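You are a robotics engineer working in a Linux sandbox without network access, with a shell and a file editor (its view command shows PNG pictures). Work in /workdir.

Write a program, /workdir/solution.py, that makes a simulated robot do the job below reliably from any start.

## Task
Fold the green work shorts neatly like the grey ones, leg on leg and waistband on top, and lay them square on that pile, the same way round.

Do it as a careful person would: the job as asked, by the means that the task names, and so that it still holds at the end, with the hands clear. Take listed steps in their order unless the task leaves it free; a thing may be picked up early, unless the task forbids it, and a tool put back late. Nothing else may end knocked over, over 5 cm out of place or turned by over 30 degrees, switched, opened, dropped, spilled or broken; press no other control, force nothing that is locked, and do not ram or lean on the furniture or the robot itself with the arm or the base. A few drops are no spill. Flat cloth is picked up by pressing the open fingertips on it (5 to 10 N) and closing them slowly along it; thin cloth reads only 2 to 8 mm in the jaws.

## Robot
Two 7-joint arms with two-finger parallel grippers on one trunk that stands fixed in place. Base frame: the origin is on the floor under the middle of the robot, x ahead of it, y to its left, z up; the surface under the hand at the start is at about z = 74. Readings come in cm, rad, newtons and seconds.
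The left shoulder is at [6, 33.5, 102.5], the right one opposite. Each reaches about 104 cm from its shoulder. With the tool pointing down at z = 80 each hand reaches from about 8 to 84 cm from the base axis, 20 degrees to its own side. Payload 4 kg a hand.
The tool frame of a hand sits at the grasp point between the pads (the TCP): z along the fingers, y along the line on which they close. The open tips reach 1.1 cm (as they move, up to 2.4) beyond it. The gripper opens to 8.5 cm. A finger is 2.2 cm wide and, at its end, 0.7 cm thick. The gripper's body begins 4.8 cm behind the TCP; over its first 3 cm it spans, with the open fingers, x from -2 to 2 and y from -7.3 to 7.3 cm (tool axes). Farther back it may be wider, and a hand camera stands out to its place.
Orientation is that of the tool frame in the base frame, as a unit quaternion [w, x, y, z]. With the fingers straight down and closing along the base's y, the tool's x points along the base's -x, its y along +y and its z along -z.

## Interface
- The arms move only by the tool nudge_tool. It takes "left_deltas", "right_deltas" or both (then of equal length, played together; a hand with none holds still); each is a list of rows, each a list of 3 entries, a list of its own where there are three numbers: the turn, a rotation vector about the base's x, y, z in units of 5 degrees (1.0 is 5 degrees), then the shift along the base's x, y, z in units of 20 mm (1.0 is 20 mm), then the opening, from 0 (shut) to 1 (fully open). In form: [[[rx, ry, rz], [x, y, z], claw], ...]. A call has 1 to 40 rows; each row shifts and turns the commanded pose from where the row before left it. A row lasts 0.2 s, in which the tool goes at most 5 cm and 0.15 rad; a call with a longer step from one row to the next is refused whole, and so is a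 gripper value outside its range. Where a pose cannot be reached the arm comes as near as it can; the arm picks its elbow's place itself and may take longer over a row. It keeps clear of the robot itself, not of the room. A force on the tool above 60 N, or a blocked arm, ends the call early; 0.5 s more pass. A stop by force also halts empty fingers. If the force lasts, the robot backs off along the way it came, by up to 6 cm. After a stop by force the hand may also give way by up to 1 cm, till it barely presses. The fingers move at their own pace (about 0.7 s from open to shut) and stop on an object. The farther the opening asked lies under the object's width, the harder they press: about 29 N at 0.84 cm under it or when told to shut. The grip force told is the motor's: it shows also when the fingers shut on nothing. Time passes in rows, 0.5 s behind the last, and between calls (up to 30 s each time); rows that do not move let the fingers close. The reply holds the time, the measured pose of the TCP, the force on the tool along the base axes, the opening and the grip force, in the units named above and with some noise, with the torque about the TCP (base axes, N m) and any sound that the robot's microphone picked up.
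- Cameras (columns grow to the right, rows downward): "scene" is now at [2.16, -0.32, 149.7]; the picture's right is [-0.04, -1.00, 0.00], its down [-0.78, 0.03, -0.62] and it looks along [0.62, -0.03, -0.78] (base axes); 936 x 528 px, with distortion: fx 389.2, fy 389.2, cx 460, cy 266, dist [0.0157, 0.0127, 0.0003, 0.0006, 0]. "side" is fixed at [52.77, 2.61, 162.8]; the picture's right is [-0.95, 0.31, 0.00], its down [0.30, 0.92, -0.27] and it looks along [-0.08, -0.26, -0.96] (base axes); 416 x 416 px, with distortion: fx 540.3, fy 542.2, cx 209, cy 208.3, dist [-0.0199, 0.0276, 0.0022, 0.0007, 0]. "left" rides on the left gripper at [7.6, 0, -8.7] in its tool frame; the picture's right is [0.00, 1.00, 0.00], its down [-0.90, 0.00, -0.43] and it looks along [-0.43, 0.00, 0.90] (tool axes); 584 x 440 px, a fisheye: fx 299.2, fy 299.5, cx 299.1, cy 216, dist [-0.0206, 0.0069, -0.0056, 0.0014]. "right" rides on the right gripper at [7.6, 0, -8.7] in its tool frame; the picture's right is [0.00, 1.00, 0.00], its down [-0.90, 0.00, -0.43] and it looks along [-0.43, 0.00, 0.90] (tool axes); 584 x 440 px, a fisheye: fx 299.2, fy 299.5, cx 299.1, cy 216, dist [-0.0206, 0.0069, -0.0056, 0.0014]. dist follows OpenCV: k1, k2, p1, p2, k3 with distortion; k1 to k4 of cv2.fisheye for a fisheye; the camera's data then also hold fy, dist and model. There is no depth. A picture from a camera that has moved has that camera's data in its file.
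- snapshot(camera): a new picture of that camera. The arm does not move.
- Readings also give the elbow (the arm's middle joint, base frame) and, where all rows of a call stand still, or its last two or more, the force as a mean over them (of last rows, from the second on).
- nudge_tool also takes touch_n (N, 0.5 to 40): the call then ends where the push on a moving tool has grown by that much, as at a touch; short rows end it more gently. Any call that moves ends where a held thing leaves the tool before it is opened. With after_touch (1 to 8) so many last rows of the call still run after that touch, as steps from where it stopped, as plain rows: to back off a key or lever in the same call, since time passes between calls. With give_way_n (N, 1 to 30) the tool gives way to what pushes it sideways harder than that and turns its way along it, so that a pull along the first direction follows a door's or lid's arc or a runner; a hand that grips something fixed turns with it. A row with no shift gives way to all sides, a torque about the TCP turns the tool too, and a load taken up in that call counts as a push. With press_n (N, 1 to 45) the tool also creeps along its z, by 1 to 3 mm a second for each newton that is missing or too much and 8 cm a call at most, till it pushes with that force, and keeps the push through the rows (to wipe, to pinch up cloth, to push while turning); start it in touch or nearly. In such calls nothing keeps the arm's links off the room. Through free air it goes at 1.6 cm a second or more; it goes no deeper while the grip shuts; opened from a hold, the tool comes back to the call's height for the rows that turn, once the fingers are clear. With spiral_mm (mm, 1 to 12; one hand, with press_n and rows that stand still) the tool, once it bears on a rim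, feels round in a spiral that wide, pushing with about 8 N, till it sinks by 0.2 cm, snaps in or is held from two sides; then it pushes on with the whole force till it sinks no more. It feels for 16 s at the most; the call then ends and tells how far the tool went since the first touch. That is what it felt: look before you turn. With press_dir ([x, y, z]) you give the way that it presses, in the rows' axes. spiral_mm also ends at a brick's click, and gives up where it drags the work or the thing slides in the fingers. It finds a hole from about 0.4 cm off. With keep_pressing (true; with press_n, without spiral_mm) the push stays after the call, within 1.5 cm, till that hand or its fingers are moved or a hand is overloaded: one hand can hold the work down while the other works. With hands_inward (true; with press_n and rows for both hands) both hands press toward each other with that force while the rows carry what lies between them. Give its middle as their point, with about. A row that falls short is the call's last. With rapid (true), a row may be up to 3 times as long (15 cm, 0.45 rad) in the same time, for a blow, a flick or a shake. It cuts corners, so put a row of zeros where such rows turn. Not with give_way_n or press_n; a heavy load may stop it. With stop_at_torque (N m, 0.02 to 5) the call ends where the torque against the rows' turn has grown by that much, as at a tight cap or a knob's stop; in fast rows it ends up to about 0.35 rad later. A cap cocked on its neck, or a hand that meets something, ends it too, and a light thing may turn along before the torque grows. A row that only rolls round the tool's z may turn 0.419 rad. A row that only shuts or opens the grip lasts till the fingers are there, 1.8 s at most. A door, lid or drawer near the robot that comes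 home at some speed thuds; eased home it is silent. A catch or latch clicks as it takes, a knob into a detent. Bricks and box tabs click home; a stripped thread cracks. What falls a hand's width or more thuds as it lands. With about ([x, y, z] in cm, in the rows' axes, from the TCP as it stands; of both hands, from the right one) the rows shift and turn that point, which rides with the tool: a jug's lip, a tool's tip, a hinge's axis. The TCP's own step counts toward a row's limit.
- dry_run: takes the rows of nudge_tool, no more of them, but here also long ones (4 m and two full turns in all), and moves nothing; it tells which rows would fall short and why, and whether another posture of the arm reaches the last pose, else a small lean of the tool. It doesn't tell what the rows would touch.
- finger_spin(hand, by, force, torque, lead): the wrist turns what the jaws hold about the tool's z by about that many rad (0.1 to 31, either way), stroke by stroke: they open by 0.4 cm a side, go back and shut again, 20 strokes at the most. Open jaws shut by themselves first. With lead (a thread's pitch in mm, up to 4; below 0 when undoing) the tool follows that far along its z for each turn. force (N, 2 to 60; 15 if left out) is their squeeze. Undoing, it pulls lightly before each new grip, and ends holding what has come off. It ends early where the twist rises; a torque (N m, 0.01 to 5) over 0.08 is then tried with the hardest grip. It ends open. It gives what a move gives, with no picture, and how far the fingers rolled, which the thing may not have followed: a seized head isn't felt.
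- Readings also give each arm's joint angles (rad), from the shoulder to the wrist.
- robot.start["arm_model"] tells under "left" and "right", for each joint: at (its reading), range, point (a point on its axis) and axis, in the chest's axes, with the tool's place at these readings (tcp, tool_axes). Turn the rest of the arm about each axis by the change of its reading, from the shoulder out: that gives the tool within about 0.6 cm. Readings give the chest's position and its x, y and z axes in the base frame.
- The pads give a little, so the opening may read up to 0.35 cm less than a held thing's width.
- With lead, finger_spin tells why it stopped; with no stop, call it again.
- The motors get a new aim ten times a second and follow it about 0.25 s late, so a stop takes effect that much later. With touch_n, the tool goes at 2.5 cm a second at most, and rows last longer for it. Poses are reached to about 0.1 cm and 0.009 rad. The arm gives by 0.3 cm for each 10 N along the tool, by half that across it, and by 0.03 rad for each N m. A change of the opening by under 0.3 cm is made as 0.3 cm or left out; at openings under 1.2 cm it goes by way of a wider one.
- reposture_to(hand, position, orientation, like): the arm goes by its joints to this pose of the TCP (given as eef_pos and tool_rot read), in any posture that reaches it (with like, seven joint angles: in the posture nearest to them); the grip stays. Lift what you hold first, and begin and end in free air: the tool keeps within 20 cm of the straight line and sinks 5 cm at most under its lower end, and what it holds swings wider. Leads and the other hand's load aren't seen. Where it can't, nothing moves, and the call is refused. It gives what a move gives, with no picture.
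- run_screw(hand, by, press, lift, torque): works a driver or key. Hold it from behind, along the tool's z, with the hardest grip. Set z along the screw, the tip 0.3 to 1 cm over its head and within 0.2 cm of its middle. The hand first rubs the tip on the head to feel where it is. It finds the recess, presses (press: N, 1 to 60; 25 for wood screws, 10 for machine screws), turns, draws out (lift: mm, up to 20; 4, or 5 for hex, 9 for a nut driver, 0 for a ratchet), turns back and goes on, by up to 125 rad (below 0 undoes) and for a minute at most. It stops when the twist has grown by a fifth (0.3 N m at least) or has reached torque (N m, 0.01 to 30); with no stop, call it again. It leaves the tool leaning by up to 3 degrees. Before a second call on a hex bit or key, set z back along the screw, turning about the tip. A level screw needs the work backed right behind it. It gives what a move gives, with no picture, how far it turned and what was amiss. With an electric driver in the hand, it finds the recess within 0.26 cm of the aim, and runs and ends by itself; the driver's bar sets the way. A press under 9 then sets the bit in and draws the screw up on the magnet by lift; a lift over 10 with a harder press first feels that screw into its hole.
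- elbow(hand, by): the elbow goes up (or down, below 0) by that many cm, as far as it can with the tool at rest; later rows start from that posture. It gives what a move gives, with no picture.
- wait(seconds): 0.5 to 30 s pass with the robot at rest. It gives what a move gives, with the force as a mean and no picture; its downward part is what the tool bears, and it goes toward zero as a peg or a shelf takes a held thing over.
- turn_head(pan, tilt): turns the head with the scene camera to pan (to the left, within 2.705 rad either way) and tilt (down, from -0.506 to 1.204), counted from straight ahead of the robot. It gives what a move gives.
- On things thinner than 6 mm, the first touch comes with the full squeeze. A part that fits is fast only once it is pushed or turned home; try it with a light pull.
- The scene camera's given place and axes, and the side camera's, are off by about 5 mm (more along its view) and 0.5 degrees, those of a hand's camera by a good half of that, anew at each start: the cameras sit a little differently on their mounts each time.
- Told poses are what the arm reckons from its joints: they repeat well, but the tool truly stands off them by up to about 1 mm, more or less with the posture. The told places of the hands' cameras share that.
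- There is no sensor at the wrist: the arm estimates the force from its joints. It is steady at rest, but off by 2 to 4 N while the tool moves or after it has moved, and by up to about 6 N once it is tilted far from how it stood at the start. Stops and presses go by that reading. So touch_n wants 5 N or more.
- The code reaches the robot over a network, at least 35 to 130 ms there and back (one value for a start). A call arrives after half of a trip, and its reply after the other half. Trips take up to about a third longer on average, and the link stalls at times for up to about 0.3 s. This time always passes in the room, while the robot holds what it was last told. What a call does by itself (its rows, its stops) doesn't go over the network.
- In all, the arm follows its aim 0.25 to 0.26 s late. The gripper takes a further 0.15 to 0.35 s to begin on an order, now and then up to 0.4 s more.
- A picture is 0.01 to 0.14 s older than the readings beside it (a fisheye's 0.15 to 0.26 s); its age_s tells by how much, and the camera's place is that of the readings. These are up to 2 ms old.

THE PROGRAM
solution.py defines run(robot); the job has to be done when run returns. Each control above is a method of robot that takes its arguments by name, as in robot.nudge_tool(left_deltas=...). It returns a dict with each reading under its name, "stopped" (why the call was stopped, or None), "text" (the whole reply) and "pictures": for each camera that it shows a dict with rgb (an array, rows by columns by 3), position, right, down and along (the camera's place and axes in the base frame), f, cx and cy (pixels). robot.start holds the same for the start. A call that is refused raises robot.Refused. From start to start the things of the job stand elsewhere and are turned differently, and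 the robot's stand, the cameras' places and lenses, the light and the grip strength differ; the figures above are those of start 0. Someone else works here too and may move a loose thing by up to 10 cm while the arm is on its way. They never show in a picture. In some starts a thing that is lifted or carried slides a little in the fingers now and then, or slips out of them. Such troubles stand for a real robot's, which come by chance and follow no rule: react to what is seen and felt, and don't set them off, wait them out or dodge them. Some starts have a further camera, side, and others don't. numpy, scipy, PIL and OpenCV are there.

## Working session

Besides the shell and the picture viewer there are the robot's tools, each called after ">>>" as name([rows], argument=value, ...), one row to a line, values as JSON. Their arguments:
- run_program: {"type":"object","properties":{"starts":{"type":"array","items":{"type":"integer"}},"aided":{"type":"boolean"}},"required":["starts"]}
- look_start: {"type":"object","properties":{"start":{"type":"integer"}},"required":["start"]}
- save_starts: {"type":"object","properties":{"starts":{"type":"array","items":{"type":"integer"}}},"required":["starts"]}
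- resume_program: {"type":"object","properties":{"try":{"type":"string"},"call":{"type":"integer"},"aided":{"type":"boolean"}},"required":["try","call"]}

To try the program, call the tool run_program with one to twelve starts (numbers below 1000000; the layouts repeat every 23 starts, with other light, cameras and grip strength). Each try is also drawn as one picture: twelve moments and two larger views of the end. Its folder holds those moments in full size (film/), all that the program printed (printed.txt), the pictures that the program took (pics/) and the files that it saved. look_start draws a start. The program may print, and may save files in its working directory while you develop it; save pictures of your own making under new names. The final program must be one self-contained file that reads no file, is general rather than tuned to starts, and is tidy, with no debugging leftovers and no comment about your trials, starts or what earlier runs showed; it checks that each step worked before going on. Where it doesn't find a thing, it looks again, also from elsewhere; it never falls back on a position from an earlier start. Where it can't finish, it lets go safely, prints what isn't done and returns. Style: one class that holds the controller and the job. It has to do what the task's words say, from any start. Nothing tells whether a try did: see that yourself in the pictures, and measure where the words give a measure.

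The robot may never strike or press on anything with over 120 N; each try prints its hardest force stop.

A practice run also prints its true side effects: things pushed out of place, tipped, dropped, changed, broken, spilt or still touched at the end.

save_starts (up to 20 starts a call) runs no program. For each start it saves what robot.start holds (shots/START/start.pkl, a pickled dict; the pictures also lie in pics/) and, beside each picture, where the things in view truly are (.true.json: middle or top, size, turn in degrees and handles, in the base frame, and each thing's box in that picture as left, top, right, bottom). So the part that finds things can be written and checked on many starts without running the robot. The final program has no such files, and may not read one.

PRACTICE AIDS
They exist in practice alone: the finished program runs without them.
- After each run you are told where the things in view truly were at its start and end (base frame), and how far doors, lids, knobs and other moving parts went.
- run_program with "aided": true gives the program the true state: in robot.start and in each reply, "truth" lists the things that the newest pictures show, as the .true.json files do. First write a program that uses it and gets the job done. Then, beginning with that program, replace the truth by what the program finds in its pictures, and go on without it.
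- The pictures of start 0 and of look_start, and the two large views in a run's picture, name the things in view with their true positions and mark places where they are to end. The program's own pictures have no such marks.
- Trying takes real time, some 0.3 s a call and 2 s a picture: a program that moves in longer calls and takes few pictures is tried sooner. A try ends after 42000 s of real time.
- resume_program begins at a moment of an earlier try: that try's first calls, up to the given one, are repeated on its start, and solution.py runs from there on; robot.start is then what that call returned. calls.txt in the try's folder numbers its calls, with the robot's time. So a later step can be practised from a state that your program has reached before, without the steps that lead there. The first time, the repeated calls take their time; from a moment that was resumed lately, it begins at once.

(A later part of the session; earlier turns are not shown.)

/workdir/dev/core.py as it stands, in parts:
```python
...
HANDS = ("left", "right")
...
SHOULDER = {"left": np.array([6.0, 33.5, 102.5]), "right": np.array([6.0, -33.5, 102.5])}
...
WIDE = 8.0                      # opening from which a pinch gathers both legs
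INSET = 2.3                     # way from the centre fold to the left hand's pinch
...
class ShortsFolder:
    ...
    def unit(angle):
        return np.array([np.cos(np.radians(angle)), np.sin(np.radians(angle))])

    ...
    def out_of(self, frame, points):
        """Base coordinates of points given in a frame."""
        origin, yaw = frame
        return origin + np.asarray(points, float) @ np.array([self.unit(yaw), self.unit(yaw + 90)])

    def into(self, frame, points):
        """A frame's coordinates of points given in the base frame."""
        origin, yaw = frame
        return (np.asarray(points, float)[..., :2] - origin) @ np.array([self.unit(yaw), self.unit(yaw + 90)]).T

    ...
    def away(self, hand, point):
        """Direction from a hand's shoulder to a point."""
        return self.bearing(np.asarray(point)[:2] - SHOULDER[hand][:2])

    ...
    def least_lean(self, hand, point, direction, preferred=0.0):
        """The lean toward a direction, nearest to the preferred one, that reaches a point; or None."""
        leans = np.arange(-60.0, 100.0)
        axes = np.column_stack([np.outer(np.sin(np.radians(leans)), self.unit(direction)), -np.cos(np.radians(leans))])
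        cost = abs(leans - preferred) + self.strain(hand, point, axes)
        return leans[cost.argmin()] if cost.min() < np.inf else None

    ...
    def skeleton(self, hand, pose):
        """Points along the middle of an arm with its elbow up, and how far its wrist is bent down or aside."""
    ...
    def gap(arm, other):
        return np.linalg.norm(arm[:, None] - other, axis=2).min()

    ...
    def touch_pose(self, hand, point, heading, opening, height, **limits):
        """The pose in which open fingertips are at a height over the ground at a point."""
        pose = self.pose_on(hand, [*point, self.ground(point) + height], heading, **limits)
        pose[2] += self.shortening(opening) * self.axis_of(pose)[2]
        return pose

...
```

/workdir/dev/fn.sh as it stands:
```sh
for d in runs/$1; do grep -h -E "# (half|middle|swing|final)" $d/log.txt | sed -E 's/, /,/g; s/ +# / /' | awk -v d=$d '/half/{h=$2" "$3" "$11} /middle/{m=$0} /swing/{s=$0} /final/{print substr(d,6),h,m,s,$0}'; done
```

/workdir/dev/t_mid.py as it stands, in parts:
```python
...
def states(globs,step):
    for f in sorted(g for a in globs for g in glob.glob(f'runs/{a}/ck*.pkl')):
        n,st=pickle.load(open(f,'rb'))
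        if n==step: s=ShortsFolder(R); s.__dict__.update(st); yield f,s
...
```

```bash
cd /workdir; for d in runs/076_*; do echo $d $(grep -h "# work" $d/log.txt | cut -c1-60); grep -h -E "# (variant|laid|close)" $d/log.txt | cut -c1-140 | paste - - ; done; cat dev/mock_shapes.py
```

```text
runs/076_start123 # work [13.0, -35.0] 20.0 42.0 pile [10.5, -60.0] 0.3
   # variant 1 -10 29.0 33.0	   # laid 103.1 [23.6, -29.6, 1.5] [13.5, 14.1, 0.4]
   # variant 0 -7 32.0 38.0	   # laid 133.2 [12.7, -15.6, 0.2] [14.7, 23.7, 1.3]
   # variant 0 -7 32.0 38.0	   # laid 230.7 [10.7, -23.5, 0.1] [16.6, 16.4, 0.3]
runs/076_start23 # work [10.0, -32.4] 4.0 54.0 pile [11.1, -58.8] 0.1
   # variant 1 -10 46.0 48.0	   # laid 103.8 [25.5, -24.0, 2.7] [14.1, 20.6, 1.6]
   # variant 0 -7 48.0 53.0	   # laid 139.4 [26.3, -23.7, 0.4] [16.2, 22.6, 1.9]
   # variant 0 -13 44.0 49.0	   # laid 165.3 [27.9, -22.4, 1.3] [16.3, 23.2, 1.0]
   # variant 1 0 48.0 48.0	   # laid 194.4 [25.0, -25.2, 1.3] [16.4, 22.5, 0.8]
   # variant 1 -7 48.0 48.0	   # laid 221.9 [29.0, -21.6, 1.6] [16.5, 24.7, 0.8]
   # variant 1 -13 44.0 48.0	   # laid 249.8 [28.5, -23.4, 1.3] [17.4, 22.4, 0.9]
   # close [17.1, 22.9] [28.6, -22.9] 47.2 [0.5, 0.4, 0.3, 0.0]	
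runs/076_start26 # work [12.0, -33.6] 6.0 55.0 pile [10.9, -59.2] 1.8
   # variant 1 -10 48.0 48.0	   # laid 96.3 [22.7, -27.2, 2.4] [14.2, 18.2, 1.4]
   # variant 1 0 48.0 48.0	   # laid 128.8 [28.4, -19.7, 1.1] [16.2, 25.2, 1.4]
   # variant 1 -7 48.0 48.0	   # laid 155.6 [29.4, -21.4, 1.7] [16.7, 25.2, 1.1]
   # variant 1 -13 46.0 48.0	   # laid 185.0 [27.4, -20.4, 1.2] [15.4, 23.7, 0.6]
   # variant 0 -7 49.0 54.0	   # laid 211.9 [29.1, -23.8, 1.1] [17.8, 21.9, 1.2]
   # variant 0 -13 46.0 51.0	   # laid 237.7 [26.3, -22.6, 1.4] [15.7, 23.2, 0.6]
   # close [15.5, 23.4] [27.6, -21.7] 46.8 [0.4, 0.2, 0.0, -0.7]	
runs/076_start29 # work [9.0, -32.5] 2.0 51.0 pile [11.4, -59.1] 0.5
   # variant 1 -10 45.0 48.0	   # laid 103.6 [24.7, -26.0, 1.9] [5.2, 14.0, 0.7]
   # variant 1 -10 45.0 48.0	   # laid 209.6 [23.5, -24.3, 0.1] [15.2, 19.0, 1.6]
   # variant 1 -13 44.0 48.0	   # laid 243.7 [29.6, -21.9, 0.3] [13.6, 20.4, 1.6]
   # variant 0 -7 46.0 51.0	   # laid 271.9 [26.2, -20.9, 0.6] [15.0, 24.4, 1.4]
   # variant 0 -13 44.0 49.0	   # laid 301.6 [27.6, -21.8, 1.4] [16.2, 24.3, 0.9]
   # close [16.0, 24.1] [28.3, -21.5] 47.2 [0.6, 0.7, 0.6, 0.0]	
runs/076_start36 # work [21.0, -34.0] 6.0 56.0 pile [11.4, -60.0] 0.2
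   # variant 1 -10 48.0 48.0	   # laid 102.8 [25.8, -24.3, 2.2] [4.1, 7.8, 0.2]
   # variant 1 -10 48.0 48.0	   # laid 372.1 [21.2, -26.7, 1.4] [10.3, 18.8, 1.4]
runs/076_start37 # work [22.0, -35.0] 12.0 54.0 pile [11.0, -60.0] 0.6
   # variant 1 -10 45.0 48.0	   # laid 109.6 [28.2, -22.9, 1.7] [2.7, 8.6, 0.1]
   # variant 0 -13 42.0 47.0	   # laid 142.0 [16.5, -14.0, 0.4] [11.9, 16.4, 2.1]
   # variant 0 -13 42.0 47.0	   # laid 238.8 [10.1, -7.6, 0.1] [3.1, 15.5, 1.2]
runs/076_start45 # work [15.0, -36.1] 20.0 49.0 pile [10.7, -60.2] 0.9
   # variant 1 -10 37.0 41.0	   # laid 102.8 [26.2, -22.1, 2.3] [13.3, 20.6, 0.8]
   # variant 1 -13 33.0 37.0	   # laid 136.1 [19.9, -20.5, 0.1] [14.2, 22.1, 1.7]
   # variant 0 -7 40.0 45.0	   # laid 165.4 [24.1, -23.7, 0.7] [15.4, 22.1, 0.5]
   # variant 0 -13 33.0 39.0	   # laid 196.7 [13.4, -16.9, 0.2] [15.2, 18.9, 5.3]
   # variant 1 0 45.0 48.0	   # laid 226.2 [16.6, -28.6, 1.3] [14.4, 16.0, 0.8]
runs/076_start55 # work [13.0, -34.9] 6.0 58.0 pile [9.5, -61.8] 1.0
   # variant 1 -10 48.0 48.0	   # laid 103.7 [25.7, -26.2, 1.5] [15.2, 19.2, 1.2]
   # variant 1 0 48.0 48.0	   # laid 133.1 [24.8, -23.5, 1.2] [15.8, 22.2, 1.2]
   # variant 1 -7 48.0 48.0	   # laid 162.9 [30.6, -22.3, 1.3] [18.1, 22.5, 0.6]
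   # variant 1 -13 47.0 48.0	   # laid 193.2 [26.6, -23.1, 1.3] [15.1, 22.2, 1.1]
   # variant 0 -7 51.0 54.0	   # laid 224.3 [29.3, -20.0, 0.9] [15.8, 24.8, 0.7]
   # variant 0 -13 47.0 52.0	   # laid 254.7 [26.4, -23.2, 1.2] [15.7, 23.7, 0.9]
   # close [15.6, 23.5] [25.7, -22.7] 47.3 [0.3, 0.2, -0.0, -0.3]	
runs/076_start56 # work [12.0, -34.1] 8.0 53.0 pile [11.4, -60.3] 0.4
   # variant 1 -10 42.0 46.0	   # laid 107.3 [23.6, -24.9, 3.2] [14.6, 20.3, 1.5]
   # variant 1 -7 45.0 48.0	   # laid 143.3 [26.1, -23.4, 1.5] [15.9, 22.2, 1.7]
   # variant 1 -13 40.0 44.0	   # laid 176.1 [27.6, -24.3, 1.6] [14.7, 20.2, 1.3]
   # variant 0 -7 45.0 50.0	   # laid 205.2 [26.1, -22.2, 1.3] [14.7, 24.6, 1.6]
   # variant 0 -13 40.0 45.0	   # laid 232.8 [27.6, -25.5, 1.4] [18.5, 22.1, 1.1]
   # variant 1 0 48.0 48.0	   # laid 261.8 [27.7, -21.8, 1.2] [15.1, 24.9, 1.4]
   # close [14.4, 25.0] [27.5, -21.0] 47.8 [0.8, 0.2, -0.1, -0.3]	
runs/076_start65 # work [14.0, -35.2] 20.0 45.0 pile [11.2, -60.3] 1.6
   # variant 1 -10 34.0 38.0	   # laid 106.8 [27.3, -22.2, 3.0] [2.3, 9.0, 0.1]
   # variant 1 -10 34.0 38.0	   # laid 247.2 [24.5, -18.1, 1.8] [-3.2, -1.3, 0.1]
runs/076_start90 # work [13.0, -34.7] 16.0 47.0 pile [10.7, -59.4] 0.8
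   # variant 1 -10 37.0 41.0	   # laid 101.1 [24.7, -26.5, 2.4] [10.8, 17.3, 2.3]
   # variant 1 -13 35.0 39.0	   # laid 134.9 [19.9, -19.8, 0.1] [11.7, 20.7, 2.9]
   # variant 1 -13 35.0 39.0	   # laid 170.2 [24.3, -26.4, 1.6] [16.1, 20.6, 1.4]
   # variant 0 -7 40.0 45.0	   # laid 204.1 [24.5, -24.0, 0.4] [16.1, 22.3, 2.1]
   # variant 0 -13 35.0 40.0	   # laid 235.9 [25.8, -25.5, 1.6] [18.4, 21.4, 1.5]
   # variant 1 0 44.0 48.0	   # laid 264.7 [24.8, -24.6, 1.6] [17.1, 22.7, 1.9]
   # variant 1 -7 40.0 44.0	   # laid 295.9 [27.7, -23.4, 1.1] [17.2, 23.2, 1.5]
   # close [16.5, 23.5] [28.0, -22.7] 47.6 [0.1, -0.4, -0.6, -0.8]	
runs/076_start97 # work [6.0, -31.8] 0.0 51.0 pile [10.6, -59.6] 0.0
   # variant 1 -10 48.0 48.0	   # laid 106.7 [26.2, -23.8, 1.9] [9.6, 17.4, 0.4]
   # variant 1 0 48.0 48.0	   # laid 138.1 [28.2, -23.8, 1.4] [17.5, 21.7, 1.0]
   # variant 1 -7 48.0 48.0	   # laid 166.4 [26.7, -23.5, 1.3] [16.8, 22.1, 0.6]
   # variant 1 -13 48.0 48.0	   # laid 195.9 [24.2, -17.7, 1.4] [13.6, 20.0, 0.6]
   # variant 1 -13 48.0 48.0	   # laid 233.4 [27.2, -18.0, 0.8] [13.5, 20.5, 0.2]
   # variant 1 -13 48.0 48.0	   # laid 272.4 [26.1, -24.0, 1.2] [15.0, 19.4, 0.3]
   # variant 0 -7 52.0 54.0	   # laid 306.1 [28.6, -21.3, 0.6] [16.2, 23.2, 0.5]
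   # close [16.8, 23.0] [29.9, -20.9] 45.8 [-0.1, 0.3, 0.3, -0.2]	
SHOW=('rough','swing')
def SHAPES(s,colour):
    n=s.step_name; W=lambda P:s.out_of(s.work,np.array(P,float))
    PK=np.array([[0,0],[26.4,0],[26.4,-18.5],[20,-20],[20,-29.6],[0,-27.6]])
    if colour=='grey' or n in('check_pile','lay_on_pile'): return s.out_of((s.out_of(s.table,[10.7,-60]),s.table[1]+1),PK)
    if n=='take_corner': return s.out_of(s.table,np.array([[15,-22],[15,-40],[33,-42],[33,-30],[40,-25],[33,-22.]]))
    if n=='take_lowest': a,b=s.place; k=SIDE[list(s.held)[-1]]; return s.out_of(s.table,np.array([[16,b+38*k],[a-6,b+30*k],[a-2,b+10*k],[a-2,b+2*k],[a-12,b+10*k]],float))
    if n=='take_apex':
        e=s.into(s.work,s.pose_now('left'))[0]; return W([[e,23],s.into(s.work,s.apex),[e,-35]])
    return s.out_of((s.out_of(s.crease,[-3,22.75]),s.crease[1]-87),LEG)
_bar=Mock.bar
def bar(s,frame,ahead,aside,height,*a):
    if height==123: s.apex=s.out_of(frame,[2,0])
    return _bar(s,frame,ahead,aside,height,*a)
Mock.bar=bar
```

```bash
cd /workdir; cat dev/t_mid.py; bash dev/fn.sh '07[4-6]*' | cut -c1-260; grep -h "# middle" runs/07[0-6]*/log.txt | sort | uniq | wc -l; grep "# middle" runs/07[2-6]*/log.txt | cut -c1-120
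```

```text
import sys; sys.path.insert(0,'/workdir/dev')
from t_low import *
def states(globs,step):
    for f in sorted(g for a in globs for g in glob.glob(f'runs/{a}/ck*.pkl')):
        n,st=pickle.load(open(f,'rb'))
        if n==step: s=ShortsFolder(R); s.__dict__.update(st); yield f,s
if __name__=='__main__':
  for f,s in states(sys.argv[1:],'take_middle'):
    out=s.leg[1]+90; pts=dict(zip(HANDS,s.out_of(s.leg,[[25.3,INSET],[26,25]]))); O={h:[] for h in HANDS}
    for h,turn,lean in itertools.product(HANDS,range(0,81,10),(-10,0,8,14,20,26,32,38)):
        try: p=s.touch_pose(h,pts[h],out-turn*SIDE[h],WIDE,6.,give=0,preferred=lean,reverse=99); O[h].append((turn,round(np.linalg.norm(p[4:])),*s.skeleton(h,p)))
        except RuntimeError: pass
    print(f[5:],'out %.0f awayR %.0f awayL %.0f dR %.0f dL %.0f'%(out,s.away('right',pts['right']),s.away('left',pts['left']),*[np.linalg.norm(pts[h]-SHOULDER[h][:2]) for h in('right','left')]))
    for rt in (0,10):
        line=''
        for lt in (0,20,30,40,50,60,70):
            c=[(round(np.linalg.norm(l[2][:,None]-r[2],axis=2).min(),1),l[1],round(l[3]),r[1],round(r[3])) for l in O['left'] for r in O['right'] if l[0]==lt and r[0]==rt and l[3]>32 and r[3]>22]
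            if c: m=max(c); line+=f' | {lt}: {m[0]} L{m[1]}/{m[2]} R{m[3]}/{m[4]}'
        print('  rt',rt,line)
074_start123 1098.0 [-0.2,0.8] [-0.8,0.3]  middle [-60.0,32.0,31.9] [0.0,8.0,38.2]  swing 5 5 34 [5.9,-5.1] [4.3,-26.3]  final [-2.1,0.6] 3.6 25.9 29.9 -2.2 edges [[-2.1,1.9],[-2.0,2.2]] out 0.4 694.5
074_start26 1153.2 [0.2,1.9] [-0.3,0.8]  middle [0.0,20.0,44.6] [0.0,14.0,43.6]  swing 0 5 0 [4.9,-3.0] [4.3,-24.8]  final [1.8,0.7] -3.1 26.9 29.1 -1.7 edges [[0.2,1.1],[1.4,0.7]] out 1.3 728.1
074_start30 1126.8 [0.1,1.1] [-0.7,0.3]  middle [-10.0,26.0,39.5] [0.0,20.0,37.2]  swing 0 5 0 [5.0,-3.4] [4.3,-25.2]  final [1.9,-0.9] -1.3 26.5 29.2 -2.4 edges [[0.8,-0.5],[1.8,-0.5]] out 0.7 696.2
074_start36 1161.8 [0.4,2.1] [-0.5,0.8]  middle [0.0,32.0,39.6] [0.0,20.0,45.5]  swing 0 5 0 [4.6,-3.0] [4.3,-24.9]  final [0.8,-0.4] -1.3 27.6 27.8 -3.0 edges [[-0.0,1.7],[1.5,-0.5]] out 0.9 717.3
074_start37 1174.9 [0.8,1.5] [-0.3,0.8]  middle [-10.0,14.0,56.4] [0.0,14.0,34.9]  swing 0 5 0 [4.9,-3.4] [4.3,-25.2]  final [0.9,-0.4] -1.0 28.7 29.0 -1.9 edges [[0.1,1.4],[1.8,-0.1]] out 0.6 759.8
074_start55 1121.7 [0.3,1.9] [-0.6,0.3]  middle [-10.0,32.0,43.3] [0.0,20.0,37.9]  swing 0 5 0 [4.9,-3.4] [4.3,-25.1]  final [0.0,-2.1] 1.1 27.5 29.5 -2.7 edges [[-0.0,-1.0],[1.1,-1.3]] out 0.9 719.1
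074_start56 1133.7 [0.0,1.8] [-0.4,0.6]  middle [-30.0,50.0,47.5] [0.0,14.0,41.6]  swing 0 5 16 [5.3,-4.0] [4.3,-25.4]  final [1.6,-0.8] 0.1 26.6 28.1 -0.7 edges [[1.1,1.5],[1.9,-0.8]] out 1.3 711.6
076_start23 1125.5 [0.3,1.2] [-0.5,0.4]  middle [-10.0,20.0,40.9] [0.0,14.0,44.2]  swing 0 5 2 [5.1,-3.4] [4.3,-25.1]  final [1.1,-0.9] -0.1 26.9 28.9 -2.2 edges [[0.5,0.4],[0.7,-0.4]] out 0.8 711.4
076_start26 1152.6 [0.5,2.0] [-0.3,0.6]  middle [0.0,20.0,42.3] [0.0,14.0,42.8]  swing 0 5 0 [4.9,-3.0] [4.3,-24.8]  final [1.7,0.2] -1.6 27.3 27.7 2.4 edges [[0.9,2.6],[2.3,0.7]] out 1.1 710.8
076_start29 1132.3 [0.8,2.2] [-0.6,0.3]  middle [0.0,8.0,39.2] [0.0,2.0,72.2]  swing 0 5 0 [4.7,-3.0] [4.3,-24.8]  final [0.3,-0.4] 2.4 27.2 28.7 0.1 edges [[0.3,1.8],[1.9,0.4]] out 1.1 711.7
076_start55 1108.8 [0.1,1.4] [-0.6,0.3]  middle [-10.0,26.0,40.7] [0.0,14.0,45.5]  swing 0 5 0 [4.9,-3.4] [4.3,-24.9]  final [0.1,-2.2] -0.0 27.3 28.1 -1.2 edges [[-0.5,-0.0],[0.6,-1.6]] out 0.9 704.5
076_start56 1167.9 [-0.1,1.2] [0.2,1.0]  middle [-30.0,44.0,42.9] [0.0,14.0,40.6]  swing 0 5 16 [5.3,-4.0] [4.3,-25.4]  final [1.4,-0.2] -0.4 26.5 30.2 -2.8 edges [[0.3,-0.1],[0.8,-0.3]] out 0.9 730.0
076_start90 1168.2 [1.0,2.3] [-0.0,0.5]  middle [-20.0,8.0,67.6] [0.0,8.0,39.9]  swing 0 5 20 [5.5,-3.7] [4.3,-25.3]  final [0.0,-0.1] 2.8 27.8 29.9 -4.3 edges [[0.3,1.3],[1.6,1.5]] out 1.0 755.6
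076_start97 1169.8 [0.3,2.1] [-0.4,1.0]  middle [-10.0,23.0,21.9] [20.0,51.0,23.1]  swing 0 -4 -4 [4.6,-3.4] [5.3,-24.6]  final [1.7,1.1] -1.5 27.3 30.7 -0.2 edges [[0.9,-0.1],[2.2,0.8]] out 1.4 706.3
22
runs/072_start19/log.txt:   # middle [-30.0, 10.0, 72.6] [0.0, 8.0, 37.7]
runs/073_start100/log.txt:   # middle [-60.0, 32.0, 31.9] [0.0, 8.0, 38.0]
runs/073_start24/log.txt:   # middle [-20.0, 20.0, 48.4] [0.0, 14.0, 36.8]
runs/073_start33/log.txt:   # middle [-30.0, 44.0, 42.0] [0.0, 14.0, 42.3]
runs/073_start41/log.txt:   # middle [-10.0, 50.0, 51.1] [10.0, 32.0, 41.4]
runs/073_start42/log.txt:   # middle [-30.0, 7.0, 74.1] [0.0, 8.0, 37.1]
runs/073_start67/log.txt:   # middle [0.0, 2.0, 78.9] [0.0, 2.0, 47.8]
runs/074_start123/log.txt:   # middle [-60.0, 32.0, 31.9] [0.0, 8.0, 38.2]
runs/074_start26/log.txt:   # middle [0.0, 20.0, 44.6] [0.0, 14.0, 43.6]
runs/074_start30/log.txt:   # middle [-10.0, 26.0, 39.5] [0.0, 20.0, 37.2]
runs/074_start36/log.txt:   # middle [0.0, 32.0, 39.6] [0.0, 20.0, 45.5]
runs/074_start37/log.txt:   # middle [-10.0, 14.0, 56.4] [0.0, 14.0, 34.9]
runs/074_start55/log.txt:   # middle [-10.0, 32.0, 43.3] [0.0, 20.0, 37.9]
runs/074_start56/log.txt:   # middle [-30.0, 50.0, 47.5] [0.0, 14.0, 41.6]
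runs/074_start90/log.txt:   # middle [0.0, 2.0, 78.2] [0.0, 2.0, 48.0]
runs/076_start23/log.txt:   # middle [-10.0, 20.0, 40.9] [0.0, 14.0, 44.2]
runs/076_start26/log.txt:   # middle [0.0, 20.0, 42.3] [0.0, 14.0, 42.8]
runs/076_start29/log.txt:   # middle [0.0, 8.0, 39.2] [0.0, 2.0, 72.2]
runs/076_start55/log.txt:   # middle [-10.0, 26.0, 40.7] [0.0, 14.0, 45.5]
runs/076_start56/log.txt:   # middle [-30.0, 44.0, 42.9] [0.0, 14.0, 40.6]
runs/076_start90/log.txt:   # middle [-20.0, 8.0, 67.6] [0.0, 8.0, 39.9]
runs/076_start97/log.txt:   # middle [-10.0, 23.0, 21.9] [20.0, 51.0, 23.1]
```

```bash
cd /workdir; python dev/t_mid.py '076_start97' '073_start41' 2>&1 | tail; cat > dev/t_mid2.py <<'E'
import sys; sys.path.insert(0,'/workdir/dev')
from t_mid import *
for f,s in states(sys.argv[1:],'take_middle'):
    out=s.leg[1]+90; pts=dict(zip(HANDS,s.out_of(s.leg,[[25.3,INSET],[26,25.5]])))
    print(f, s.into(s.table,pts['left']),s.into(s.table,pts['right']), s.leg[1]-s.table[1], 'shoulders', s.into(s.table,SHOULDER['left']), s.into(s.table,SHOULDER['right']))
    for rt in (0,5,10,15,20):
        try: p=s.touch_pose('right',pts['right'],out+rt,WIDE,6.,give=0,preferred=2,reverse=99)
        except RuntimeError as e: print(rt,e); continue
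        print(rt,'lean',np.linalg.norm(p[4:]).round(),'bend',s.skeleton('right',p)[1].round())
        for sw in (0,10,20,30,40):
            d=p[3]+sw; l=s.least_lean('right',p[:3],d)
            if l is None: print('   ',sw,None); continue
            q=np.r_[p[:4],l*s.unit(d)]; a,b=s.skeleton('right',q); res=[]
            for lt in (0,10,20,30):
                c=[]
                for ll in range(2,51,6):
                    try: lp=s.touch_pose('left',pts['left'],out-lt,WIDE,6.,give=0,preferred=ll,reverse=99)
                    except RuntimeError: continue
                    la,lb=s.skeleton('left',lp)
                    if lb>30: c.append((round(s.gap(a,la),1),ll,round(lb)))
                res.append(max(c) if c else None)
            print('   ',sw,l,round(b),res)
E
python dev/t_mid2.py '076_start97' '073_start41'
```

```text
073_start41/ck91.pkl out 39 awayR 43 awayL -25 dR 87 dL 50
  rt 0  | 0: 7.8 L38/47 R38/26 | 20: 3.4 L8/37 R30/46 | 30: 4.0 L8/35 R30/46 | 40: 4.4 L8/34 R30/46 | 50: 4.8 L8/33 R32/41 | 60: 5.2 L8/33 R30/46 | 70: 5.5 L8/33 R30/46
  rt 10  | 0: 9.8 L38/47 R38/27 | 20: 6.0 L8/37 R38/27 | 30: 6.6 L8/35 R38/27 | 40: 7.2 L8/34 R38/27 | 50: 7.7 L8/33 R38/27 | 60: 7.9 L8/33 R38/27 | 70: 8.1 L8/33 R38/27
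076_start97/ck175.pkl out 35 awayR 47 awayL -11 dR 97 dL 48
  rt 0 
  rt 10 
runs/073_start41/ck91.pkl [ 11.14895738 -35.28307689] [ 34.34628824 -34.49959668] -86.33736651022127 shoulders [-13.45270521   8.73354184] [-52.35980324 -45.81219789]
0 lean 31.0 bend 45.0
    0 31.0 45 [(np.float64(9.1), 50, 57), (np.float64(12.0), 50, 51), (np.float64(4.6), 14, 32), (np.float64(3.9), 8, 35)]
    10 31.0 46 [(np.float64(10.5), 50, 57), (np.float64(13.5), 50, 51), (np.float64(7.0), 14, 32), (np.float64(6.4), 8, 35)]
    20 32.0 47 [(np.float64(11.6), 50, 57), (np.float64(14.8), 50, 51), (np.float64(9.5), 14, 32), (np.float64(9.0), 8, 35)]
    30 36.0 46 [(np.float64(13.3), 50, 57), (np.float64(16.6), 50, 51), (np.float64(12.4), 14, 32), (np.float64(12.0), 8, 35)]
    40 42.0 50 [(np.float64(14.7), 50, 57), (np.float64(18.3), 50, 51), (np.float64(15.9), 14, 32), (np.float64(15.8), 8, 35)]
5 lean 31.0 bend 45.0
    0 31.0 45 [(np.float64(9.9), 50, 57), (np.float64(12.8), 50, 51), (np.float64(5.8), 14, 32), (np.float64(5.2), 8, 35)]
    10 31.0 47 [(np.float64(10.9), 50, 57), (np.float64(14.0), 50, 51), (np.float64(8.2), 14, 32), (np.float64(7.7), 8, 35)]
    20 34.0 46 [(np.float64(12.5), 50, 57), (np.float64(15.7), 50, 51), (np.float64(10.9), 14, 32), (np.float64(10.5), 8, 35)]
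    30 38.0 49 [(np.float64(13.8), 50, 57), (np.float64(17.2), 50, 51), (np.float64(13.9), 14, 32), (np.float64(13.7), 8, 35)]
    40 48.0 52 [(np.float64(16.9), 2, 45), (np.float64(19.3), 50, 51), (np.float64(18.3), 14, 32), (np.float64(18.4), 8, 35)]
10 lean 31.0 bend 46.0
    0 31.0 46 [(np.float64(10.5), 50, 57), (np.float64(13.5), 50, 51), (np.float64(7.0), 14, 32), (np.float64(6.4), 8, 35)]
    10 32.0 47 [(np.float64(11.6), 50, 57), (np.float64(14.8), 50, 51), (np.float64(9.5), 14, 32), (np.float64(9.0), 8, 35)]
    20 36.0 46 [(np.float64(13.3), 50, 57), (np.float64(16.6), 50, 51), (np.float64(12.4), 14, 32), (np.float64(12.0), 8, 35)]
    30 42.0 50 [(np.float64(14.7), 50, 57), (np.float64(18.3), 50, 51), (np.float64(15.9), 14, 32), (np.float64(15.8), 8, 35)]
    40 56.0 57 [(np.float64(19.3), 8, 41), (np.float64(19.9), 14, 36), (np.float64(19.9), 14, 32), (np.float64(19.4), 8, 35)]
15 lean 32.0 bend 45.0
    0 31.0 47 [(np.float64(10.9), 50, 57), (np.float64(14.0), 50, 51), (np.float64(8.2), 14, 32), (np.float64(7.7), 8, 35)]
    10 34.0 46 [(np.float64(12.5), 50, 57), (np.float64(15.7), 50, 51), (np.float64(10.9), 14, 32), (np.float64(10.5), 8, 35)]
    20 38.0 49 [(np.float64(13.8), 50, 57), (np.float64(17.2), 50, 51), (np.float64(13.9), 14, 32), (np.float64(13.7), 8, 35)]
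    30 48.0 52 [(np.float64(16.9), 2, 45), (np.float64(19.3), 50, 51), (np.float64(18.3), 14, 32), (np.float64(18.4), 8, 35)]
    40 None
20 lean 32.0 bend 47.0
    0 32.0 47 [(np.float64(11.6), 50, 57), (np.float64(14.8), 50, 51), (np.float64(9.5), 14, 32), (np.float64(9.0), 8, 35)]
    10 36.0 47 [(np.float64(13.3), 50, 57), (np.float64(16.6), 50, 51), (np.float64(12.4), 14, 32), (np.float64(12.0), 8, 35)]
    20 42.0 50 [(np.float64(14.7), 50, 57), (np.float64(18.3), 50, 51), (np.float64(15.9), 14, 32), (np.float64(15.8), 8, 35)]
    30 56.0 57 [(np.float64(19.3), 8, 41), (np.float64(19.9), 14, 36), (np.float64(19.9), 14, 32), (np.float64(19.4), 8, 35)]
    40 None
runs/076_start97/ck175.pkl [  7.42247098 -34.07908431] [ 30.62994738 -33.7008795 ] -87.3381240333689 shoulders [-27.45888377  -0.77153266] [-63.45795753 -57.27875953]
0 lean 54.0 bend 21.0
    0 54.0 21 [(np.float64(1.5), 14, 30), (np.float64(1.5), 8, 33), (np.float64(2.0), 8, 32), (np.float64(2.4), 8, 31)]
    10 52.0 19 [(np.float64(5.9), 14, 30), (np.float64(5.8), 8, 33), (np.float64(6.3), 8, 32), (np.float64(6.7), 8, 31)]
    20 53.0 20 [(np.float64(10.3), 14, 30), (np.float64(10.0), 8, 33), (np.float64(10.3), 8, 32), (np.float64(10.6), 8, 31)]
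    30 58.0 26 [(np.float64(13.9), 14, 30), (np.float64(13.5), 8, 33), (np.float64(13.7), 8, 32), (np.float64(13.8), 8, 31)]
    40 65.0 38 [(np.float64(16.8), 14, 30), (np.float64(16.4), 8, 33), (np.float64(16.5), 8, 32), (np.float64(16.5), 8, 31)]
5 lean 53.0 bend 19.0
    0 53.0 19 [(np.float64(3.6), 14, 30), (np.float64(3.6), 8, 33), (np.float64(4.1), 8, 32), (np.float64(4.5), 8, 31)]
    10 52.0 19 [(np.float64(8.1), 14, 30), (np.float64(8.0), 8, 33), (np.float64(8.3), 8, 32), (np.float64(8.7), 8, 31)]
    20 55.0 22 [(np.float64(12.3), 14, 30), (np.float64(11.8), 8, 33), (np.float64(12.1), 8, 32), (np.float64(12.3), 8, 31)]
    30 65.0 30 [(np.float64(15.2), 14, 30), (np.float64(14.8), 8, 33), (np.float64(15.0), 8, 32), (np.float64(15.1), 8, 31)]
    40 None
10 lean 52.0 bend 19.0
    0 52.0 19 [(np.float64(5.9), 14, 30), (np.float64(5.8), 8, 33), (np.float64(6.3), 8, 32), (np.float64(6.6), 8, 31)]
    10 53.0 20 [(np.float64(10.3), 14, 30), (np.float64(10.0), 8, 33), (np.float64(10.3), 8, 32), (np.float64(10.6), 8, 31)]
    20 58.0 26 [(np.float64(13.9), 14, 30), (np.float64(13.4), 8, 33), (np.float64(13.6), 8, 32), (np.float64(13.8), 8, 31)]
    30 65.0 38 [(np.float64(16.7), 14, 30), (np.float64(16.4), 8, 33), (np.float64(16.5), 8, 32), (np.float64(16.5), 8, 31)]
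    40 None
15 lean 52.0 bend 19.0
    0 52.0 19 [(np.float64(8.1), 14, 30), (np.float64(8.0), 8, 33), (np.float64(8.3), 8, 32), (np.float64(8.7), 8, 31)]
    10 55.0 22 [(np.float64(12.3), 14, 30), (np.float64(11.8), 8, 33), (np.float64(12.1), 8, 32), (np.float64(12.3), 8, 31)]
    20 65.0 30 [(np.float64(15.2), 14, 30), (np.float64(14.8), 8, 33), (np.float64(15.0), 8, 32), (np.float64(15.1), 8, 31)]
    30 None
    40 None
20 lean 53.0 bend 20.0
    0 53.0 20 [(np.float64(10.3), 14, 30), (np.float64(10.0), 8, 33), (np.float64(10.3), 8, 32), (np.float64(10.6), 8, 31)]
    10 58.0 26 [(np.float64(13.9), 14, 30), (np.float64(13.4), 8, 33), (np.float64(13.6), 8, 32), (np.float64(13.8), 8, 31)]
    20 65.0 38 [(np.float64(16.7), 14, 30), (np.float64(16.4), 8, 33), (np.float64(16.5), 8, 32), (np.float64(16.5), 8, 31)]
    30 None
    40 None
```

```bash
cd /workdir; cat > dev/t_mid2.py <<'E'
import sys; sys.path.insert(0,'/workdir/dev')
from t_mid import *
for f,s in states(sys.argv[1:],'take_middle'):
    out=s.leg[1]+90; pts=dict(zip(HANDS,s.out_of(s.leg,[[25.3,INSET],[26,25.5]])))
    print(f, 'awayL', s.away('left',pts['left'])-out)
    lp=s.touch_pose('left',pts['left'],out,0,3.,give=0,preferred=2,reverse=99)
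    for rt in (0,10):
        p=s.touch_pose('right',pts['right'],out+rt,WIDE,1.,give=0,preferred=2,reverse=99); a=s.skeleton('right',p)[0]
        print(rt,'lean',np.linalg.norm(p[4:]).round())
        for sw in (0,15,30,45,60,75,90):
            res=[]
            for ll in (20,30,40,50):
                d=out-sw; l=s.least_lean('left',lp[:3],d,ll)
                if l is None: res.append(None); continue
                q=np.r_[lp[:4],l*s.unit(d)]; la,lb=s.skeleton('left',q); res.append((int(l),float(round(s.gap(a,la),1)),round(lb)))
            print('   ',sw,res)
E
python dev/t_mid2.py '076_start97' '073_start41'; python dev/fin.py '076_start97' '073_start41' >/dev/null 2>&1; ls runs/076_start97 runs/076_start97/film | head -80
```

```text
runs/073_start41/ck91.pkl awayL -64.46104069149673
0 lean 30.0
    0 [(20, 2.6, 37), (30, 4.6, 40), (40, 6.9, 47), (50, 8.4, 55)]
    15 [(20, 5.1, 28), (30, 8.0, 30), (30, 8.0, 30), (50, 12.5, 49)]
    30 [(20, 7.5, 20), (20, 7.5, 20), (20, 7.5, 20), (20, 7.5, 20)]
    45 [(17, 8.1, 16), (17, 8.1, 16), (17, 8.1, 16), (17, 8.1, 16)]
    60 [(16, 8.6, 15), (16, 8.6, 15), (16, 8.6, 15), (16, 8.6, 15)]
    75 [(16, 9.0, 16), (16, 9.0, 16), (16, 9.0, 16), (16, 9.0, 16)]
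    90 [(18, 9.9, 18), (18, 9.9, 18), (18, 9.9, 18), (18, 9.9, 18)]
10 lean 30.0
    0 [(20, 4.5, 37), (30, 6.3, 40), (40, 8.3, 47), (50, 9.8, 55)]
    15 [(20, 7.3, 28), (30, 9.7, 30), (30, 9.7, 30), (50, 14.1, 49)]
    30 [(20, 9.8, 20), (20, 9.8, 20), (20, 9.8, 20), (20, 9.8, 20)]
    45 [(17, 10.4, 16), (17, 10.4, 16), (17, 10.4, 16), (17, 10.4, 16)]
    60 [(16, 11.0, 15), (16, 11.0, 15), (16, 11.0, 15), (16, 11.0, 15)]
    75 [(16, 11.5, 16), (16, 11.5, 16), (16, 11.5, 16), (16, 11.5, 16)]
    90 [(18, 12.4, 18), (18, 12.4, 18), (18, 12.4, 18), (18, 12.4, 18)]
runs/076_start97/ck175.pkl awayL -46.339721465819345
0 lean 54.0
    0 [(20, 2.0, 25), (24, 2.2, 25), (24, 2.2, 25), (24, 2.2, 25)]
    15 [(17, 2.5, 19), (17, 2.5, 19), (17, 2.5, 19), (17, 2.5, 19)]
    30 [(15, 3.1, 16), (15, 3.1, 16), (15, 3.1, 16), (15, 3.1, 16)]
    45 [(14, 3.8, 16), (14, 3.8, 16), (14, 3.8, 16), (14, 3.8, 16)]
    60 [(15, 4.4, 16), (15, 4.4, 16), (15, 4.4, 16), (15, 4.4, 16)]
    75 [(17, 5.2, 18), (17, 5.2, 18), (17, 5.2, 18), (17, 5.2, 18)]
    90 [(20, 5.7, 23), (22, 6.1, 23), (22, 6.1, 23), (22, 6.1, 23)]
10 lean 52.0
    0 [(20, 6.1, 25), (24, 6.6, 25), (24, 6.6, 25), (24, 6.6, 25)]
    15 [(17, 7.2, 19), (17, 7.2, 19), (17, 7.2, 19), (17, 7.2, 19)]
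    30 [(15, 7.8, 16), (15, 7.8, 16), (15, 7.8, 16), (15, 7.8, 16)]
    45 [(14, 8.1, 16), (14, 8.1, 16), (14, 8.1, 16), (14, 8.1, 16)]
    60 [(15, 8.6, 16), (15, 8.6, 16), (15, 8.6, 16), (15, 8.6, 16)]
    75 [(17, 9.0, 18), (17, 9.0, 18), (17, 9.0, 18), (17, 9.0, 18)]
    90 [(20, 9.4, 23), (22, 9.8, 23), (22, 9.8, 23), (22, 9.8, 23)]
runs/076_start97:
calls.txt
ck0.pkl
ck100.pkl
ck105.pkl
ck118.pkl
ck123.pkl
ck128.pkl
ck138.pkl
ck143.pkl
ck148.pkl
ck16.pkl
ck160.pkl
ck165.pkl
ck170.pkl
ck175.pkl
ck182.pkl
ck189.pkl
ck192.pkl
ck203.pkl
ck30.pkl
ck35.pkl
ck45.pkl
ck5.pkl
ck50.pkl
ck55.pkl
ck67.pkl
ck73.pkl
ck85.pkl
ck90.pkl
film
film.png
log.txt
p01_scene_survey.pkl
p02_right_survey.pkl
p03_scene_take_corner.pkl
p04_left_take_corner.pkl
p05_left_take_corner.pkl
p06_scene_take_lowest.pkl
p07_scene_take_lowest.pkl
p08_right_take_lowest.pkl
p09_right_take_lowest.pkl
p10_scene_stretch.pkl
p11_scene_take_apex.pkl
p12_right_take_apex.pkl
p13_scene_stretch.pkl
p14_scene_turn_over.pkl
p15_left_take_seam.pkl
p16_right_take_seam.pkl
p17_left_take_seam.pkl
p18_scene_lay_again.pkl
p19_left_take_seam.pkl
p20_right_take_seam.pkl
p21_left_take_seam.pkl
p22_scene_lay_again.pkl
p23_left_take_seam.pkl
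p24_right_take_seam.pkl
p25_scene_lay_again.pkl
p26_left_take_seam.pkl
p27_right_take_seam.pkl
p28_left_take_seam.pkl
p29_right_take_seam.pkl
p30_scene_stretch.pkl
p31_scene_turn_over.pkl
p32_left_take_seam.pkl
p33_right_take_seam.pkl
p34_scene_stretch.pkl
p35_scene_turn_over.pkl
p36_left_take_seam.pkl
p37_right_take_seam.pkl
p38_left_take_seam.pkl
p39_scene_lay_again.pkl
p40_left__fold_legs.pkl
p41_right__fold_legs.pkl
p42_right_check_legs.pkl
p43_right_check_legs.pkl
p44_scene_lay_on_pile.pkl
p45_right_check_pile.pkl
p46_scene_take_corner.pkl
p47_right_take_corner.pkl
```

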